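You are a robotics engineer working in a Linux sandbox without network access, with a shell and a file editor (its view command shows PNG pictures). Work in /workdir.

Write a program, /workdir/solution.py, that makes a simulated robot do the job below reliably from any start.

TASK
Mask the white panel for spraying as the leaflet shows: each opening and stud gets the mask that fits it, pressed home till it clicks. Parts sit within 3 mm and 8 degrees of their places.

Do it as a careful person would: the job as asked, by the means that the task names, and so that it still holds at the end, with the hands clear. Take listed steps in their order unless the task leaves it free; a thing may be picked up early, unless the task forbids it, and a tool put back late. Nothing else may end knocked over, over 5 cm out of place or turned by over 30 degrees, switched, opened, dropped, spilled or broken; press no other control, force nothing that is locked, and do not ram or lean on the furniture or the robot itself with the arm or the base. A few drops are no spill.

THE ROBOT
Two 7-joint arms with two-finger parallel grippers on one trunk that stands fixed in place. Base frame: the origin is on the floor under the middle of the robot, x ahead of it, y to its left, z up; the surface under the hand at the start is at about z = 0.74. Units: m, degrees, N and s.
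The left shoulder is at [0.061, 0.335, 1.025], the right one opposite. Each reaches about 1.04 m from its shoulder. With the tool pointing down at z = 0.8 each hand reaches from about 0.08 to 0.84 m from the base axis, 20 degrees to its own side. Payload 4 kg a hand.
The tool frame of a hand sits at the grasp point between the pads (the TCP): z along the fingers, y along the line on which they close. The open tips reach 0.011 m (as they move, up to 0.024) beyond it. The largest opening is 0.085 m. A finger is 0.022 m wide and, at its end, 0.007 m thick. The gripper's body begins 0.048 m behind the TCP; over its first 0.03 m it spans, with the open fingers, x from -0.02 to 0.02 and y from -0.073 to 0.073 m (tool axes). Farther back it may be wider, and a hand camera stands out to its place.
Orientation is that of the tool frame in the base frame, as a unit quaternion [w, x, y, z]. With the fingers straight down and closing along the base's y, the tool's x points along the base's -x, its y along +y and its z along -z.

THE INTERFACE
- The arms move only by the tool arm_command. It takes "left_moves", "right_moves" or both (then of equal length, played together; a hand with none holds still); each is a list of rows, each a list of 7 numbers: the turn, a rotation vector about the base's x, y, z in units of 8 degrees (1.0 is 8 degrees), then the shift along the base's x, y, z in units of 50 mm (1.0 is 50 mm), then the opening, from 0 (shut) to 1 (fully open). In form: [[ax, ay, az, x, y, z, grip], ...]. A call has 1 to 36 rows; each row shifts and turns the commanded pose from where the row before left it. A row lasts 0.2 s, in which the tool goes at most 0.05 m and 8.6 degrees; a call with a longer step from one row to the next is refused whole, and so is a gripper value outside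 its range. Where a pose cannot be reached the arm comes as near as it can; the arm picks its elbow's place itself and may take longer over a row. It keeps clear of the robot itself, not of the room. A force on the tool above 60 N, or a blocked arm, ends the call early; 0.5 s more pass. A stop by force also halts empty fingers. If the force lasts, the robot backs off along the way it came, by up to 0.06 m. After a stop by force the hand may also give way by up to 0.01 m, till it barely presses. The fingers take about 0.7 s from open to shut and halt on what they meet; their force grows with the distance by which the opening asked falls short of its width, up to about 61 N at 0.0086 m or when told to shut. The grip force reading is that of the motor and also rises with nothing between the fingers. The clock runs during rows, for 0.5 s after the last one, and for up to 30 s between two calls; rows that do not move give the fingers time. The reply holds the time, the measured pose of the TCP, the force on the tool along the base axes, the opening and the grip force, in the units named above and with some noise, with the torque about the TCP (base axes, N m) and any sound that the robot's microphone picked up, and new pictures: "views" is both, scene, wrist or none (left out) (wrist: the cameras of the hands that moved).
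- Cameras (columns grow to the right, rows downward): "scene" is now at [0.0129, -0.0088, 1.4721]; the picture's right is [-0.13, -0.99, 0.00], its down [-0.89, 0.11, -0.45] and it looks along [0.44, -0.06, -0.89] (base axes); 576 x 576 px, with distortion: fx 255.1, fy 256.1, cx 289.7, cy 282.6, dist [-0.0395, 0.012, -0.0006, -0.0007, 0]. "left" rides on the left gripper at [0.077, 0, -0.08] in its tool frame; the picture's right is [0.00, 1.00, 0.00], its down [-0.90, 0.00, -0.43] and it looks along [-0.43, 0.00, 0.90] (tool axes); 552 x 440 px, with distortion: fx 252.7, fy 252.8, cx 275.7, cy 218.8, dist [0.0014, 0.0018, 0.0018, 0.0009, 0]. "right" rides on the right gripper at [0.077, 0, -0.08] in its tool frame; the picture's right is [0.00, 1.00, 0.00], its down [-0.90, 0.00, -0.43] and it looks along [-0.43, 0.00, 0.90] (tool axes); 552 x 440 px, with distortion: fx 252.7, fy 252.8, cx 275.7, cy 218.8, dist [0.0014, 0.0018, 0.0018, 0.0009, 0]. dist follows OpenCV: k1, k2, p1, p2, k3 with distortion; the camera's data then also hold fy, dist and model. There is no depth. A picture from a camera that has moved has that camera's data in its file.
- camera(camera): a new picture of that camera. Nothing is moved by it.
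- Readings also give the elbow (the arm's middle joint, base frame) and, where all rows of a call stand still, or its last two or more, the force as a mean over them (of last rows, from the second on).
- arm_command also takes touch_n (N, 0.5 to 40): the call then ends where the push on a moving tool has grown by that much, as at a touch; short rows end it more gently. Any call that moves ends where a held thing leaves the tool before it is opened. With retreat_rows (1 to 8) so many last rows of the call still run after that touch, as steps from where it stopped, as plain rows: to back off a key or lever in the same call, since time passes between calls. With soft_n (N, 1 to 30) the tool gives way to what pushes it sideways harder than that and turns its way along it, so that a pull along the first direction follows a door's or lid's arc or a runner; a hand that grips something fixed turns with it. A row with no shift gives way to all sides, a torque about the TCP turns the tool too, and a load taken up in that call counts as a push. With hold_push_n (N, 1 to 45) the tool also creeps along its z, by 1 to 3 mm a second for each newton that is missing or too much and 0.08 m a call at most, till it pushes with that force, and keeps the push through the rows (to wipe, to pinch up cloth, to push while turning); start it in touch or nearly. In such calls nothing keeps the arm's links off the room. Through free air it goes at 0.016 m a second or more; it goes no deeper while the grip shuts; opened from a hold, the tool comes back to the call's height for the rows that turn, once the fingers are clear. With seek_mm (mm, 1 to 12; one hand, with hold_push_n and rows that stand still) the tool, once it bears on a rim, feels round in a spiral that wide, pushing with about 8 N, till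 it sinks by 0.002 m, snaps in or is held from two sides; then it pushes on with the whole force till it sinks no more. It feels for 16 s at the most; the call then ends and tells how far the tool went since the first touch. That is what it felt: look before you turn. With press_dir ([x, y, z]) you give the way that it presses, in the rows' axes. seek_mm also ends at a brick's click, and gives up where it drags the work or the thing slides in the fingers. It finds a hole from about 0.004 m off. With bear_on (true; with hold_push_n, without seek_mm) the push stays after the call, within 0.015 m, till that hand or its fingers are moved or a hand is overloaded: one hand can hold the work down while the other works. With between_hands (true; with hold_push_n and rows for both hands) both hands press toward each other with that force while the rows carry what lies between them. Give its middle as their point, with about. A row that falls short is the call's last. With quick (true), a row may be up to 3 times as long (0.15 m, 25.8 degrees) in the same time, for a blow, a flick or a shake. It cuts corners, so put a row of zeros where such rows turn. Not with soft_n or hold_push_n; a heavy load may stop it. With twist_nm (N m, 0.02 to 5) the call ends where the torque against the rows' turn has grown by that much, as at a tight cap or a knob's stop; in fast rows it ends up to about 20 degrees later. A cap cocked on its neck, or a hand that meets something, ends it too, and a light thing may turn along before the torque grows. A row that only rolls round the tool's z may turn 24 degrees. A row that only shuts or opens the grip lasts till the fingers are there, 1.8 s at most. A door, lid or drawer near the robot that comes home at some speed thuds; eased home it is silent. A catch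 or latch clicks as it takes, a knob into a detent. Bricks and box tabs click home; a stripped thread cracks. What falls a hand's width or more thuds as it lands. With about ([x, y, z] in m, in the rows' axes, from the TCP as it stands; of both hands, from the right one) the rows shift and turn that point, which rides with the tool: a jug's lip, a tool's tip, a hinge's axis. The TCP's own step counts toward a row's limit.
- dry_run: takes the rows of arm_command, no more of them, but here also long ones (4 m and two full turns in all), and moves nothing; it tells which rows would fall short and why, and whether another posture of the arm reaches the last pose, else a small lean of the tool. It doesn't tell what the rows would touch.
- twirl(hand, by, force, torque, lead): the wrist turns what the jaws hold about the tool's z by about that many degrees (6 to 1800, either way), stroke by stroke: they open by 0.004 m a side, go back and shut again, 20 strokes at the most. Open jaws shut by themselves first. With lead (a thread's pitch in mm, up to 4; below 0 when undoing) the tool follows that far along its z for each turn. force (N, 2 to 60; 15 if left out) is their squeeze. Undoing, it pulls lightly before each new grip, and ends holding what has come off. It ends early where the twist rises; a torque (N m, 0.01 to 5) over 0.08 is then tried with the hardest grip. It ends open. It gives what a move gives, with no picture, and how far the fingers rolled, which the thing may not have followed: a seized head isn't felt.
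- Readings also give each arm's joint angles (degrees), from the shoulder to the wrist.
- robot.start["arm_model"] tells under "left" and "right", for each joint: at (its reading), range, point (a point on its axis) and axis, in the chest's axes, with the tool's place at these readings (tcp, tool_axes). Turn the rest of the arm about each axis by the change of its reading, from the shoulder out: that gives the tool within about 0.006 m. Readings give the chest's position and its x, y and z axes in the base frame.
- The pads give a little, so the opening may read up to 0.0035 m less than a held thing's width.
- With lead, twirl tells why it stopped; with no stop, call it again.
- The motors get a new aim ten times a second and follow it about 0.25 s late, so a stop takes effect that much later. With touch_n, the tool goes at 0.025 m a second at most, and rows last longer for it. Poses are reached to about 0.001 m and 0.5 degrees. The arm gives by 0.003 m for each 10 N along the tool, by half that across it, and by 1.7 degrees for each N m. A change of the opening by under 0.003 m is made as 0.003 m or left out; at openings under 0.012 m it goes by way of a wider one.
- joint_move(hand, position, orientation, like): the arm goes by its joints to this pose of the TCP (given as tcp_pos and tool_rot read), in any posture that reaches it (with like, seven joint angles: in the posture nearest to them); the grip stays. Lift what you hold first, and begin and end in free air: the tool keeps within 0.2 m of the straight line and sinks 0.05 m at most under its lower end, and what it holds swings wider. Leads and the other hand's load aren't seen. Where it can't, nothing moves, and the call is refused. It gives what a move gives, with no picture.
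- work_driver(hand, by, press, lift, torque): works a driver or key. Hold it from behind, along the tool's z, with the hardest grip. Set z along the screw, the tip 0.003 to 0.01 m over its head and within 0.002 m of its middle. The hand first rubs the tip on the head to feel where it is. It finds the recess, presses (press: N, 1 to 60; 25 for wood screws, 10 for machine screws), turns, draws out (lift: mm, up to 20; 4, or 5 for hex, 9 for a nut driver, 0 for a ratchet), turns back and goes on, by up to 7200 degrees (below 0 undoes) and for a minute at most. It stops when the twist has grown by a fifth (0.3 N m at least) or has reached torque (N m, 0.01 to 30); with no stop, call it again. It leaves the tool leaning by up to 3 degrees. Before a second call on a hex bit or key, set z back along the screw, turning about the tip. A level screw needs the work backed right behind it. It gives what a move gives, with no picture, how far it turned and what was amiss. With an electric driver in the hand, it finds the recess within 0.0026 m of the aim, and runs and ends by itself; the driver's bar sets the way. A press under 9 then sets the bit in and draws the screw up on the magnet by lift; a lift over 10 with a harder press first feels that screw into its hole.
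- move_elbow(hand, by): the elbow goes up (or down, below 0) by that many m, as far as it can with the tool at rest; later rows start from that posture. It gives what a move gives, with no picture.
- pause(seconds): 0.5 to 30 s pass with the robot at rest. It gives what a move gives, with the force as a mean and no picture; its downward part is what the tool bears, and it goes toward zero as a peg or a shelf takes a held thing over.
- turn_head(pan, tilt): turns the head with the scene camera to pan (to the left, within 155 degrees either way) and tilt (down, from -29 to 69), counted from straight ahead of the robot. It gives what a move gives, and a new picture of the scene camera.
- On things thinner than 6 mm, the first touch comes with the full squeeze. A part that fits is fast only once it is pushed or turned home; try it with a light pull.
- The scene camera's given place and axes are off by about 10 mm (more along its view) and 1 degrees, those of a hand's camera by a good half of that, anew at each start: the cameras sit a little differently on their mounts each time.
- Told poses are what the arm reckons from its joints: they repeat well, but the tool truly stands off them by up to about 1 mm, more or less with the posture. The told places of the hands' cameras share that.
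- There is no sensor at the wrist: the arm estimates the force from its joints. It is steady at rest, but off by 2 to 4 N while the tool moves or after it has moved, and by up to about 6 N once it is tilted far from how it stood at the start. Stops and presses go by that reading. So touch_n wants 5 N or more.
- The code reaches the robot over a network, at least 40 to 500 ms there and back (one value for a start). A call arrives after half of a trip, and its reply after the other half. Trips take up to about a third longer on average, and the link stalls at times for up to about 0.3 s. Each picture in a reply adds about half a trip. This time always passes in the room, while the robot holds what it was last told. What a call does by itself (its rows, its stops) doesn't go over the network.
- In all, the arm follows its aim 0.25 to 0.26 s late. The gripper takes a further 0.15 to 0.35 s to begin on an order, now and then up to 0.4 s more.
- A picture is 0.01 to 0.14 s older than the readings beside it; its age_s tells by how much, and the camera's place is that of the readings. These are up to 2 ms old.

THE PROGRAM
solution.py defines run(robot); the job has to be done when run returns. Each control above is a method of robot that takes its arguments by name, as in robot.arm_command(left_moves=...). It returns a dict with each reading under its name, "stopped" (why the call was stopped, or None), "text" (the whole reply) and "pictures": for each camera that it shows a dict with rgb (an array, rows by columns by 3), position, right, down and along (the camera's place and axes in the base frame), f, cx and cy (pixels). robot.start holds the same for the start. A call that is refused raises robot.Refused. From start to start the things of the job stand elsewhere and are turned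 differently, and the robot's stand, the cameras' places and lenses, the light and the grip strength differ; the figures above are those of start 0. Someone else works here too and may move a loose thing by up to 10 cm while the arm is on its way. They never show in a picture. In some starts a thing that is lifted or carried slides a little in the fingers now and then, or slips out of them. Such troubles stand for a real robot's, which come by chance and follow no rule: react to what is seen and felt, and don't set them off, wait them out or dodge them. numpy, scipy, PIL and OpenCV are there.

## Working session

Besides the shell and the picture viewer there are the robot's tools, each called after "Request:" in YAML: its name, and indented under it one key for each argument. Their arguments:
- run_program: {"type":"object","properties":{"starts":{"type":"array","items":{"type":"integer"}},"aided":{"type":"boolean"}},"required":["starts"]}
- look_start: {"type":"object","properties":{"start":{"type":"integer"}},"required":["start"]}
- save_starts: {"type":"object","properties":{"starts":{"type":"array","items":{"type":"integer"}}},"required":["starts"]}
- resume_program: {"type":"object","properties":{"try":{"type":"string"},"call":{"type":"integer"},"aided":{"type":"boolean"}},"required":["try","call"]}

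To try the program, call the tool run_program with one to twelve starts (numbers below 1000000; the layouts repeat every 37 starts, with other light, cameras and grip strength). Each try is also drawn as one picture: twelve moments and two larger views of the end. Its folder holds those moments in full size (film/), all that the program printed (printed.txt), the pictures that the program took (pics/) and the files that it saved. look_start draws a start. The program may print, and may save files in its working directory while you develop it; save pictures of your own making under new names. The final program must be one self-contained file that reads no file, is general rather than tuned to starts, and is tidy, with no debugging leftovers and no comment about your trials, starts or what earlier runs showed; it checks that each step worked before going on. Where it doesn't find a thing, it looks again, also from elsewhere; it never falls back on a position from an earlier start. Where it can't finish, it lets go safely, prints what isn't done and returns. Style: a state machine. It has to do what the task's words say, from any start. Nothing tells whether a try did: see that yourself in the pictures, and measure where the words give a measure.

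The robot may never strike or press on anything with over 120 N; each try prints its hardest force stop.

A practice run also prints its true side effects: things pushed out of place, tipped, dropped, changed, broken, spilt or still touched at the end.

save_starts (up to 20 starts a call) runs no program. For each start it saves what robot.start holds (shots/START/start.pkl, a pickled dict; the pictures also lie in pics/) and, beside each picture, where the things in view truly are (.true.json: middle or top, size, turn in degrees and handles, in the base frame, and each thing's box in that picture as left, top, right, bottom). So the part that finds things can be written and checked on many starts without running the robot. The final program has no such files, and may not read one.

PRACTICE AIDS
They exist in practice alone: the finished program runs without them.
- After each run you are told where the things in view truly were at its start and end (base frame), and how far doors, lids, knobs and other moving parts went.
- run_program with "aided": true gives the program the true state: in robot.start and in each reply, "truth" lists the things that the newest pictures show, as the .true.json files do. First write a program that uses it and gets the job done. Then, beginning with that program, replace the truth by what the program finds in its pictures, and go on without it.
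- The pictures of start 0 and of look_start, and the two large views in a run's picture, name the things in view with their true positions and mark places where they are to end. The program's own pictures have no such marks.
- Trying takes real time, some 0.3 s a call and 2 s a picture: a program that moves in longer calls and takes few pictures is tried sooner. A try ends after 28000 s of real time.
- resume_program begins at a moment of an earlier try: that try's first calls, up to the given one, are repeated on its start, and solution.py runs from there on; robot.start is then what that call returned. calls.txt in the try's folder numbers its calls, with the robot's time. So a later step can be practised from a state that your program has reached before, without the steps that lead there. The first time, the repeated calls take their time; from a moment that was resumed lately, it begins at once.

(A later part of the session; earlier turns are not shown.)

```bash
cd /workdir; ls runs | tail -20; cat runs/054_start385/log.txt | head -120; ls runs/054_start385
```

```text
051_start377
051_start379
052_start372
052_start374
052_start375
052_start376
052_start377
052_start379
053_start372
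053_start375
053_start377
053_start379
054_start380
054_start381
054_start382
054_start383
054_start384
054_start385
054_start386
054_start387
[0 0s] LOCATE 
    found b0.95 p0.89 p0.91 g0.94 b0.88 b0.86 y0.88 y0.89 y0.91 r0.86 r0.86 r0.85 r0.89 panel [675.8 -99.8]
[19 23s] PICK black [143 273  16] tilt 0 left cost 2.9 lean 20 pitch 20 w 31 gap 4.0 
    reg 26 [ 0.7 -1.1  0.2  4.   1.7 -3. ]
    fit 0.95 d [ 0.4 -0.2 -0. ] 0.0deg 
pick: the fingers missed the window mask
[26 48s] RECOVER 
[28 51s] SURVEY 
    found b0.90 p0.90 p0.91 g0.94 b0.88 b0.87 y0.89 y0.89 y0.91 r0.87 r0.86 r0.86 r0.89 panel [675.8 -99.8]
[47 77s] PICK black [236 282  16] tilt 0 left cost 2.2 lean 36 pitch 36 w 32 gap 4.0 MOVE 
    reg 11 [ 0.3 -0.9  0.2  3.6  1.1 -3.4]
    fit 0.97 d [0.5 0.2 0. ] 0.0deg 
[56 105s] SET_DOWN left open 31.9 pitch 36
[60 118s] PICK black [-140   50   13] tilt 121 left cost 1.9 lean 1 pitch 120 w 63 gap 4.0 
    reg 132 [ 1.  -2.5 -1.  -0.2  0.6 -1.4]
    fit 0.76 d [17.6  1.7 -0. ] 10.8deg 
[62 127s] PICK black [-122   52   13] tilt 121 left cost 2.2 lean 11 pitch 110 w 63 gap 4.0 
    reg 248 [ 0.  -0.6  0.  -0.9  0.9 -0. ]
    fit 0.76 d [ 2.5 -0.   0. ] 3.8deg 
[64 134s] PICK black [-120   52   13] tilt 121 left cost 2.6 lean 21 pitch 100 w 63 gap 4.0 
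    reg 229 [ 1.4 -2.5 -0.5  0.8 -0.9 -1.8]
    fit 0.86 d [ 0.9  1.5 -0. ] 4.2deg 
    stopped: stopped in row 1 (left hand): the held thing left the tool; the commanded pose is now the measured one
[71 151s] HAND_OVER left open 30.4 pitch 100
    fit 0.83 d [ 1.   3.  -4.5] 0.2deg 
    fit 0.75 d [ 2.1  8.6 -7.4] 13.9deg 
hand over: the second hand missed the window mask
[82 173s] RECOVER left open 30.4 pitch 100
[84 176s] HAND_OVER left open 30.4 pitch 100
    fit 0.78 d [ 1.   5.9 -2.3] 0.8deg 
    fit 0.80 d [ 0.6  1.  -2.9] 11.8deg 
    stopped: stopped in row 7 (right hand): the force on the tool changed by as much as was asked; the commanded pose now lies on the row's line, as far along as t
hand over: the fingers met something on their way in
[91 184s] RECOVER left open 30.4 pitch 100
[93 187s] HAND_OVER left open 30.4 pitch 100
    fit 0.86 d [-0.  -0.6 -0.4] 0.9deg 
    fit 0.81 d [-0.1  2.   1.5] 4.1deg 
hand over: the second hand missed the window mask
[103 206s] RECOVER left open 30.4 pitch 100
[105 208s] HAND_OVER left open 30.4 pitch 100
    fit 0.93 d [ 1.1 -6.8  1.4] 0.1deg 
hand over: the second hand missed the window mask
[115 222s] RECOVER left open 30.4 pitch 100
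[117 224s] SET_DOWN left open 30.4 pitch 100
[122 239s] PICK black [-140   49   13] tilt 121 left cost 2.1 lean 1 pitch 120 w 63 gap 4.0 
    reg 89 [ 1.2 -2.9 -0.9 -0.3  0.5 -2.1]
    fit 0.80 d [6.1 0.5 0. ] 0.9deg 
[124 247s] PICK black [-134   50   13] tilt 121 left cost 2.1 lean 1 pitch 120 w 63 gap 4.0 
    reg 114 [ 0.8 -2.3 -1.2  0.4  1.  -1. ]
    fit 0.78 d [-0.2  0.4  0. ] 0.3deg 
[132 262s] HAND_OVER left open 30.4 pitch 120
    fit 0.80 d [-0.4  0.8  2.8] 0.1deg 
    fit 0.81 d [-0.3 -0.3  1.8] 5.0deg 
hand over: the second hand missed the window mask
[143 285s] RECOVER left open 30.4 pitch 120
[146 290s] HAND_OVER left open 30.4 pitch 120
    fit 0.80 d [ 0.1 -0.6 -0.9] 0.3deg 
    fit 0.80 d [ 0.1 -1.5 -1.4] 4.1deg 
hand over: the second hand missed the window mask
[156 304s] RECOVER left open 30.4 pitch 120
[158 307s] HAND_OVER left open 30.4 pitch 120
    fit 0.80 d [-0.   0.1  0.1] 0.1deg 
    fit 0.80 d [-0.  -0.8 -0.4] 4.2deg 
hand over: the second hand missed the window mask
[168 320s] RECOVER left open 30.4 pitch 120
[170 323s] HAND_OVER left open 30.4 pitch 120
    fit 0.80 d [-0.  -0.4  0.1] 0.1deg 
    fit 0.80 d [-0.1 -1.  -0.1] 3.4deg 
hand over: the second hand missed the window mask
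[180 337s] RECOVER left open 30.4 pitch 120
[182 339s] SET_DOWN left open 30.4 pitch 120
[187 354s] PICK black [-140   50   13] tilt 121 left cost 2.1 lean 1 pitch 120 w 63 gap 4.0 
    reg 119 [-0.1 -0.  -0.1  0.6  1.1 -0.2]
    fit 0.88 d [ 8.8 -0.7 -0. ] 0.2deg 
[190 366s] PICK black [-131   50   13] tilt 120 left cost 2.1 lean 0 pitch 120 w 63 gap 4.0 
    reg 122 [ 0.2 -0.3 -0.1 -0.1  0.6 -0.1]
    fit 0.89 d [-0.4  0.1 -0. ] 0.2deg 
[198 381s] HAND_OVER left open 30.4 pitch 120
    fit 0.87 d [-0.6 -1.   2.4] 0.1deg 
    fit 0.87 d [-0.6 -1.6  2.5] 1.4deg 
hand over: the second hand missed the window mask
[209 403s] RECOVER left open 30.4 pitch 120
[211 405s] HAND_OVER left open 30.4 pitch 120
    fit 0.87 d [-0.1 -1.   0.1] 0.1deg 
    fit 0.86 d [-0.4 -2.7  0.5] 10.6deg 
hand over: the second hand missed the window mask
[221 419s] RECOVER left open 30.4 pitch 120
[223 422s] HAND_OVER left open 30.4 pitch 120
    fit 0.87 d [-0.2 -1.   0.2] 0.1deg 
    fit 0.87 d [-0.2 -1.3  0.3] 1.5deg 
hand over: the second hand missed the window mask
[233 435s] RECOVER left open 30.4 pitch 120
[235 438s] HAND_OVER left open 30.4 pitch 120
    fit 0.86 d [ 0.  -0.2 -0.1] 0.1deg 
    fit 0.86 d [ 0.  -0.1 -0.1] 3.3deg 
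hand over: the second hand missed the window mask
[245 451s] RECOVER left open 30.4 pitch 120
[247 454s] SET_DOWN left open 30.4 pitch 120
[252 469s] GIVE_UP 
[252 469s] FINISH 
not done: 1 x window mask
not done: 2 x slot mask
not done: 1 x large plug
not done: 2 x medium plug
not done: 3 x cap
not done: 4 x small plug
END calls 253 sim 472 real 463 seated 0
calls.txt
film
film.png
fits0.png
fits1.png
joints.pkl
log.txt
pics
printed.txt
records.pkl
solution.py
```

```bash
cd /workdir; wc -l src/*.py; cat src/j_job.py
```

```text
   134 src/a_geometry.py
   185 src/b_arms.py
    92 src/c_camera.py
   185 src/d_panel.py
    99 src/e_masks.py
   259 src/f_fit.py
   230 src/g_bench.py
   233 src/h_rig.py
   357 src/i_plan.py
   407 src/j_job.py
  2181 total


# ---------------------------------------------------------------- the job

# Looks at the bench: the target (x, y) and the eye (x, y, z) from the panel's foot, and the hand's yaw.
# They are given for the left hand and mirrored for the right one.
OVERVIEW = ((-0.05, 0.17), (-0.21, 0.17, 0.39), 5)
OVER_PANEL = ((0.024, -0.013), (-0.07, 0.04, 0.21), 45)
ROUND_TRIP = (((-0.1, 0.17), (-0.14, 0.2, 0.31), 10), ((0.14, 0.27), (0, 0.27, 0.36), 20),
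              ((0.02, 0.18), (0.03, 0.28, 0.31), 90), ((-0.04, 0.15), (0.03, 0.2, 0.31), 160), OVER_PANEL)
CLOSER_LOOKS = (((-0.1, 0.38), (-0.15, 0.33, 0.26), 30), ((0.17, 0.37), (0.07, 0.36, 0.28), 60),
                ((0.09, 0.07), (0.08, 0.17, 0.25), 90), ((0.09, 0.03), (0.04, 0.06, 0.25), 30),
                ((-0.13, 0.05), (-0.17, 0.09, 0.22), 20))
PATIENCE = 20


class State(Enum):
    LOCATE = auto()
    SURVEY = auto()
    CHOOSE = auto()
    PICK = auto()
    DISPATCH = auto()
    HAND_OVER = auto()
    SEAT = auto()
    PRESS = auto()
    SET_DOWN = auto()
    RECOVER = auto()
    INSPECT = auto()
    GIVE_UP = auto()
    FINISH = auto()
    DONE = auto()


class Job:
    """The state machine. Each state is a method that returns the next state."""

    def __init__(self, robot):
        self.bench = Bench()
        self.rig = Rig(robot, self.bench)
        self.troubles = (Setback, robot.Refused, ValueError, cv2.error)
        self.planner = self.chosen = self.unpressed = None
        self.only_to_move = self.calibrated = False
        self.failures, self.watched_from = [], []
        self.detours = self.tries_in_hand = self.vain_presses = 0

    def run(self):
        state = State.LOCATE
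        while state is not State.DONE:
            try:
                state = getattr(self, state.name.lower())()
            except self.troubles as trouble:
                print('%s: %s' % (state.name.lower().replace('_', ' '), trouble))
                self.detours += 1
                state = {State.GIVE_UP: State.FINISH, State.FINISH: State.DONE}.get(state, State.RECOVER)
            if self.detours > PATIENCE and state not in (State.FINISH, State.DONE):
                state = State.GIVE_UP
        for kind in KINDS:
            if self.bench.free_places(kind):
                print('not done: %d x %s' % (len(self.bench.free_places(kind)), kind.name))

    @property
    def carrier(self):
        return next((hand for hand in self.rig.hands if hand.load is not None), None)

    @property
    def next_kind(self):
        return next((kind for kind in KINDS if self.bench.free_places(kind)), None)

    # -- looking

    def tour(self, stations):
        """Views from the stations by both hands, in turn over the panel, and from a little aside after a setback."""
        rig, bench, views = self.rig, self.bench, []
        aside = 0.02 * min(self.detours, 1) * turn(Z, 137 * self.detours) @ X
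        for (tx, ty), (x, y, z), yaw in stations:
            for lookers in [rig.hands] if y > 0.15 else [[hand] for hand in rig.hands]:
                goals = {hand: hand.park for hand in rig.hands}
                for hand in lookers:
                    hand.grip = FULL_OPENING
                    eye = bench.point(x, y * hand.side, z) + aside
                    goals[hand] = survey_pose(bench, hand, bench.point(tx, ty * hand.side), eye, yaw)
                rig.travel(goals)
                views += [rig.look(hand) for hand in lookers]
        return views

    def take_stock(self, views):
        """Finds the loose masks in the views; if any are missing, it takes closer looks round the bench."""
        bench = self.bench
        for stations in ((), CLOSER_LOOKS):
            views = views + self.tour(stations)
            for view in views:
                bench.register(view)
                view.doubt = 0.8 * MM
            bench.set_up(bench.panel, bench.find_leaflet(views))
            bench.seated = {key: mask for key, mask in bench.seated.items() if self.in_place(views, mask)}
            bench.find_masks(views)
            if len(bench.loose) == sum(len(bench.free_places(kind)) for kind in KINDS):
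                break

    def locate(self):
        """Finds the panel, calibrates the cameras on it, and takes stock of the masks."""
        rig, bench = self.rig, self.bench
        x, y = ((0.6, 0.17), (0.7, 0.3), (0.5, 0.3))[self.detours % 3]
        for hand in rig.hands:
            hand.grip = FULL_OPENING
        rig.travel({hand: sighting_pose(np.array([x, y * hand.side, TABLE_Z]), (-0.42, 0, 1), 0.42,
                                        turn(Z, 5 * hand.side) @ -X) for hand in rig.hands})
        views = [rig.look(hand) for hand in rig.hands]
        score, panel = max(map(spot_panel, views), key=lambda found: found[0])
        if score < 0.55:
            raise Setback('the panel is not in sight')
        bench.set_up(panel)
        views += self.tour(ROUND_TRIP)
        panel, useful = calibrate(views, panel, rig.hands)
        if any(sum(view.hand is hand for view in useful) < 2 for hand in rig.hands):
            raise Setback('too few pictures show the panel')
        balance(useful, panel)
        bench.set_up(panel)
        self.calibrated = True
        self.take_stock(views)
        return State.CHOOSE

    def survey(self):
        self.take_stock(self.tour((OVERVIEW,) + ROUND_TRIP))
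        return State.CHOOSE

    def measure_load(self, hand, views, sideways):
        """Finds how the mask sits between the fingers; returns its pose as the views show it, and the sightings.

        It may have slid or swung on the pads, but along the closing line it is good to sideways. The window mask
        seldom swings, and dark things behind it can make it seem to.
        """
        load, kind = hand.load, as_held(hand.load.kind, hand.opening)
        guess = Mask(kind, hand.pose @ load.pose)
        sightings = self.bench.sightings(views, kind, guess.middle, kind.radius + 12 * MM)
        pivot = pose(p=Z * (tip_depth(hand.opening) - 6 * MM))
        best, enough = Mask(kind, guess.pose, 0), len(sightings) >= (2 if self.tries_in_hand < 3 else 1)
        swings = ((0, 0, 8), (0, 6, 8), (20, 0, 8), (-20, 0, 8), (40, 3, 8), (-40, 3, 8))
        for pitch, slide, doubt in ((0, 0, 0.4 if kind is WINDOW else 2),) + swings:
            if enough and best.score < (0.9 if (pitch, slide) == (0, 0) else 0.78):
                start = hand.pose @ pivot @ pose(turn(Y, pitch), Z * slide * MM) @ inverse(pivot) @ load.pose
                weights = spread(hand.pose[:3, :3], (5 * MM, sideways, 5 * MM), (1, doubt, 1))
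                fit = align(kind, start, sightings, None, weights)
                if fit.score > best.score + 0.015 + angle(fit.axis, guess.axis) / 500:
                    best = fit
        if best.score < 0.6:
            raise Setback("the %s doesn't show between the fingers" % kind.name)
        load.pose = kind.squared(inverse(hand.pose) @ best.pose, Y)
        return Mask(kind, hand.pose @ load.pose, best.score), sightings

    def in_place(self, views, mask):
        """Whether the views show a mask where it is thought to sit."""
        sightings = self.bench.sightings(views, mask.kind, mask.middle, mask.kind.radius + 8 * MM, mask)
        if not sightings:
            return False
        seen = align(mask.kind, mask.pose, sightings, None, spread(np.eye(3), (MM, MM, 4 * MM), 2))
        offset = (seen.pose - mask.pose)[:3, 3]
        return seen.score > 0.5 and norm(offset[:2]) < 3 * MM and offset[2] < 3 * MM

    # -- getting a mask

    def choose(self):
        """Decides which mask comes next and how to take it up."""
        kind, bench = self.next_kind, self.bench
        if kind is None:
            return State.INSPECT
        masks = [mask for mask in bench.loose if mask.kind is kind]
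        if not masks:
            raise Setback('no %s in sight' % kind.name)
        for mask, index in itertools.product(masks, bench.free_places(kind)):
            offset = mask.middle - carry(bench.place(kind, index), kind.middle)
            if norm(offset[:2]) < 4 * MM and offset[2] < 9 * MM and abs(mask.axis[2]) > 0.98 and self.vain_presses < 2:
                self.unpressed = (mask, index)
                return State.PRESS
        neighbours = [other for other in bench.loose
                      if any(0 < norm(other.middle - mask.middle) < 0.06 for mask in masks)]
        self.planner = Planner(self.rig, kind)
        for candidates, self.only_to_move in ((masks, False), (masks, True), (neighbours, True)):
            self.chosen = self.planner.pick(candidates, self.failures, self.only_to_move)
            if self.chosen:
                return State.PICK
        raise Setback('no room for the fingers round the %s' % kind.name)

    def look_closely(self, hand, mask):
        """Finds a lying mask anew with the hand that stands over it; returns the view, and the mask as it was."""
        bench, kind, before = self.bench, mask.kind, Mask(mask.kind, mask.pose)
        view = self.rig.look(hand)
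        bench.register(view)
        view.doubt = 0.2 * MM
        sightings = bench.sightings([view], kind, mask.middle, kind.radius + 12 * MM, mask)
        tilt = 0.1 if mask.flat else 3
        seen = sightings and align(kind, mask.pose, sightings, bench.floor, spread(np.eye(3), 4 * MM, (tilt, tilt, 15)))
        if not seen or seen.score < 0.7:
            raise Setback('the %s is not where it was' % kind.name)
        mask.pose = seen.pose
        mask.hollow += hollowness(mask, sightings) if kind is CAP else 0
        return view, before

    def pick(self):
        """Checks from close by that the mask lies where it did, takes it and lifts it."""
        rig, bench = self.rig, self.bench
        _, hand, mask, grip, tool, opening = self.chosen
        kind, idle = mask.kind, rig.other(hand)
        self.failures.append(self.chosen)
        hand.grip = opening
        rig.travel({hand: backed(tool, STANDOFF), idle: idle.park})
        view, before = self.look_closely(hand, mask)
        shift, tools = mask.middle - before.middle, [mask.pose @ inverse(before.pose) @ tool]
        if gap(mask.pose, before.pose)[1] < 4:
            tools.append(shifted(tool, shift))
        options = [(*self.planner.opening_for(mask, grip, T), T) for T in tools]
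        tightness, opening, tool = min(options, key=lambda option: option[0])
        wrong_end = mask.hollow < 0
        if wrong_end:
            mask.turn_over()
        if wrong_end and not self.only_to_move or norm(shift) > 6 * MM or np.isinf(tightness + hand.strain(tool)):
            self.failures.pop()
            self.detours += 1
            return State.CHOOSE
        as_told = view.told @ hand.mount_error @ inverse(view.camera)
        hand.grip = opening
        rig.feel_in(hand, backed(as_told @ tool, -grip.sink))
        rig.set_grip(hand, grip.width - 2 * MM if grip.sink else carrying_grip(kind))
        if not hand.grips_something() or hand.opening > grip.passage + 3 * MM:
            rig.set_grip(hand, opening)
            raise Setback('the fingers missed the %s' % kind.name)
        if self.only_to_move and kind is not CAP and not grip.sink:
            # The full squeeze can shoot a mask out of a shallow pinch.
            rig.set_grip(hand, hand.opening - 3 * MM)
        bench.loose.remove(mask)
        mask.pose = kind.squared(inverse(hand.pose) @ as_told @ mask.pose, Y)
        hand.load, self.watched_from, self.tries_in_hand, self.vain_presses = mask, [], 0, 0
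        if not rig.glide(hand, shifted(hand.pose, 25 * MM * Z), 8 * MM) or not hand.grips_something():
            raise Setback('the %s slipped as it was lifted' % kind.name)
        self.failures.pop()
        return State.DISPATCH

    def dispatch(self):
        """Sends the held mask to its place, to the other hand, or to a better spot on the table."""
        hand = self.carrier
        self.tries_in_hand += 1
        if not self.only_to_move and self.tries_in_hand <= 4:
            if self.planner.seating(hand, hand.load.pose):
                return State.SEAT
            if self.planner.meeting(hand, hand.load.pose, hand.opening):
                return State.HAND_OVER
        return State.SET_DOWN

    def hand_over(self):
        """The other hand takes the mask by its handle."""
        rig, giver = self.rig, self.carrier
        taker, mask, kind = rig.other(giver), giver.load, giver.load.kind
        meeting = self.planner.meeting(giver, mask.pose, giver.opening)
        taker.grip = meeting.grip.passage + RELEASE
        rig.travel({giver: meeting.place @ inverse(mask.pose), taker: backed(meeting.place @ meeting.tool, STANDOFF)})
        views = [rig.look(giver), rig.look(taker)]
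        views[0].doubt, views[1].doubt = 0.6 * MM, 1.8 * MM
        seen, sightings = self.measure_load(giver, views, 0.1 * MM)
        views[0].doubt, views[1].doubt = 1.5 * MM, 0.2 * MM
        seen = align(seen.kind, seen.pose, sightings, None, spread(np.eye(3), 2 * MM, 0.1), (2, 1, 0.5))
        goal = seen.pose @ meeting.tool
        shift, degrees = gap(backed(goal, STANDOFF), taker.pose)
        if (shift > 0.025 or degrees > 15 or np.isinf(taker.strain(goal))
                or not self.planner.fit_together(mask.pose @ meeting.tool, giver.opening, meeting.grip, 1.2 * MM)):
            return State.DISPATCH
        rig.feel_in(taker, goal)
        rig.set_grip(taker, carrying_grip(kind))
        misfit = abs(taker.opening + MM - meeting.grip.width)
        if not taker.grips_something() or misfit > (5 if kind is CAP else 3.5) * MM:
            rig.let_go(taker, -STANDOFF * taker.pose[:3, 2])
            raise Setback('the second hand missed the %s' % kind.name)
        mask.pose = kind.squared(inverse(taker.pose) @ seen.pose, Y)
        taker.load, self.tries_in_hand = mask, 0
        rig.let_go(giver, -STANDOFF * giver.pose[:3, 2])
        if not taker.grips_something():
            raise Setback('the %s slipped between the hands' % kind.name)
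        return State.DISPATCH

    def set_down(self):
        """Lays the held mask on a bare spot, from where it can be taken up in a better way."""
        rig, hand = self.rig, self.carrier
        mask, idle = hand.load, rig.other(hand)
        self.detours += 1
        tool = resting_place(self.bench, hand)
        if tool is None:
            raise Setback('no bare spot for the %s' % mask.kind.name)
        rig.travel({hand: shifted(tool, 20 * MM * Z), idle: idle.park})
        rig.glide(hand, tool, 4 * MM, touch_n=6)
        held = hand.pose @ mask.pose
        R = mask.kind.laid_flat(held[:3, :3])
        lying = pose(R, carry(held, mask.kind.middle) - R @ mask.kind.middle)
        rig.let_go(hand, 40 * MM * Z)
        mask.pose, mask.flat = shifted(lying, -Z * resting(mask.kind, lying, self.bench.floor)[0]), True
        self.bench.loose.append(mask)
        return State.CHOOSE

    # -- putting it in

    def seat(self):
        """Lines the mask up over its place by both cameras and presses it home."""
        rig, bench, hand = self.rig, self.bench, self.carrier
        watcher, mask, kind = rig.other(hand), hand.load, hand.load.kind
        _, index, place = self.planner.seating(hand, mask.pose)
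        hover = shifted(place, Z * (HOVER - kind.foot))
        hand.grip, watcher.grip = carrying_grip(kind), FULL_OPENING
        tool = hover @ inverse(mask.pose)
        watching = self.planner.watching_pose(hand, tool, hover[:3, 3], self.watched_from)
        if watching is None:
            raise Setback('no place from which to watch')
        rig.travel({hand: tool, watcher: watching})
        views = [rig.look(hand), rig.look(watcher)]
        self.watched_from.append(views[1].eye)
        for view in views:
            view.doubt = (0.3 if bench.register(view, [Mask(kind, hover)]) > 25 else 1.2) * MM
        seen, _ = self.measure_load(hand, views, MM)
        if norm(seen.pose[:3, 3] - hover[:3, 3]) > 6 * MM or angle(seen.axis, Z) > 8:
            self.watched_from.pop()
            return State.DISPATCH
        home = place @ inverse(mask.pose)
        depth = STUD.top if kind is CAP else -kind.foot
        rig.settle(hand, shifted(home, Z * (depth + 18 * MM)))
        rig.settle(hand, shifted(home, Z * (depth + 2.5 * MM)))
        clicked, entered = rig.press_down(hand, home, depth - 3.5 * MM, dab=kind is CAP)
        if not hand.grips_something():
            raise Setback('the %s slipped at its place' % kind.name)
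        if not entered:
            rig.glide(hand, shifted(hand.pose, 20 * MM * Z), 8 * MM)
            if kind is CAP:
                mask.hollow = min(mask.hollow, 1.5) - 1
                if mask.hollow < 0:
                    mask.turn_over()
            raise Setback("the %s didn't go in" % kind.name)
        rig.let_go(hand, 45 * MM * Z)
        mask.pose = shifted(place, Z * 2.5 * MM * (not clicked))
        view = rig.look(watcher)
        view.local, view.doubt = views[1].local, 0.3 * MM
        if not self.in_place([view], mask):
            raise Setback("the %s doesn't show at its place" % kind.name)
        if clicked:
            bench.seated[kind, index] = mask
            self.failures, self.detours, self.vain_presses = [], 0, 0
        else:
            bench.loose.append(mask)
        return State.CHOOSE

    def press(self):
        """Presses a mask that stands in its place home with the shut fingers; one that is home already won't click."""
        rig, bench = self.rig, self.bench
        mask, index = self.unpressed
        hand, home = pressing_pose(rig, mask, index)
        idle = rig.other(hand)
        hand.grip = 0
        rig.travel({hand: shifted(home, 30 * MM * Z), idle: idle.park})
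        rig.settle(hand, shifted(home, 12 * MM * Z))
        clicked, _ = rig.press_down(hand, home, np.inf)
        is_home = clicked or -0.7 * MM < hand.pose[2, 3] - home[2, 3] < 1.2 * MM
        rig.glide(hand, shifted(hand.pose, 30 * MM * Z))
        self.vain_presses = 0 if is_home else self.vain_presses + 1
        if not is_home:
            raise Setback("the %s doesn't click home" % mask.kind.name)
        bench.loose.remove(mask)
        mask.pose = bench.place(mask.kind, index)
        bench.seated[mask.kind, index] = mask
        return State.CHOOSE

    # -- mishaps and the end

    def recover(self):
        """Gets the hands clear, then goes on with what is still held, or looks again."""
        rig = self.rig
        rig.play({hand: [] for hand in rig.hands})
        for hand in rig.hands:
            if not hand.grips_something():
                hand.load = None
        rig.travel({hand: shifted(hand.pose, Z * max(0, -self.bench.headroom(carry(hand.pose, hand.skin()))))
                    for hand in rig.hands})
        return State.DISPATCH if self.carrier else State.SURVEY if self.calibrated else State.LOCATE

    def inspect(self):
        """Looks the panel over, from more sides if in doubt; a mask that isn't at its place is dealt with again."""
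        views = []
        for stations in ([OVER_PANEL], ROUND_TRIP):
            for view in self.tour(stations):
                self.bench.register(view)
                view.doubt = 0.5 * MM
                views.append(view)
            if all(self.in_place(views, mask) for mask in self.bench.seated.values()):
                return State.FINISH
        raise Setback('a mask is not at its place')

    def give_up(self):
        if self.carrier:
            self.set_down()
        return State.FINISH

    def finish(self):
        if self.carrier:
            hand = self.carrier
            self.rig.glide(hand, pose(hand.pose[:3, :3], self.bench.point(-0.15, 0.1 * hand.side, 0.15)))
            self.rig.glide(hand, shifted(hand.pose, -0.15 * Z), 5 * MM, touch_n=6)
            self.rig.let_go(hand, 0.1 * Z)
        self.rig.travel({hand: hand.park for hand in self.rig.hands})
        return State.DONE


def run(robot):
    Job(robot).run()
```

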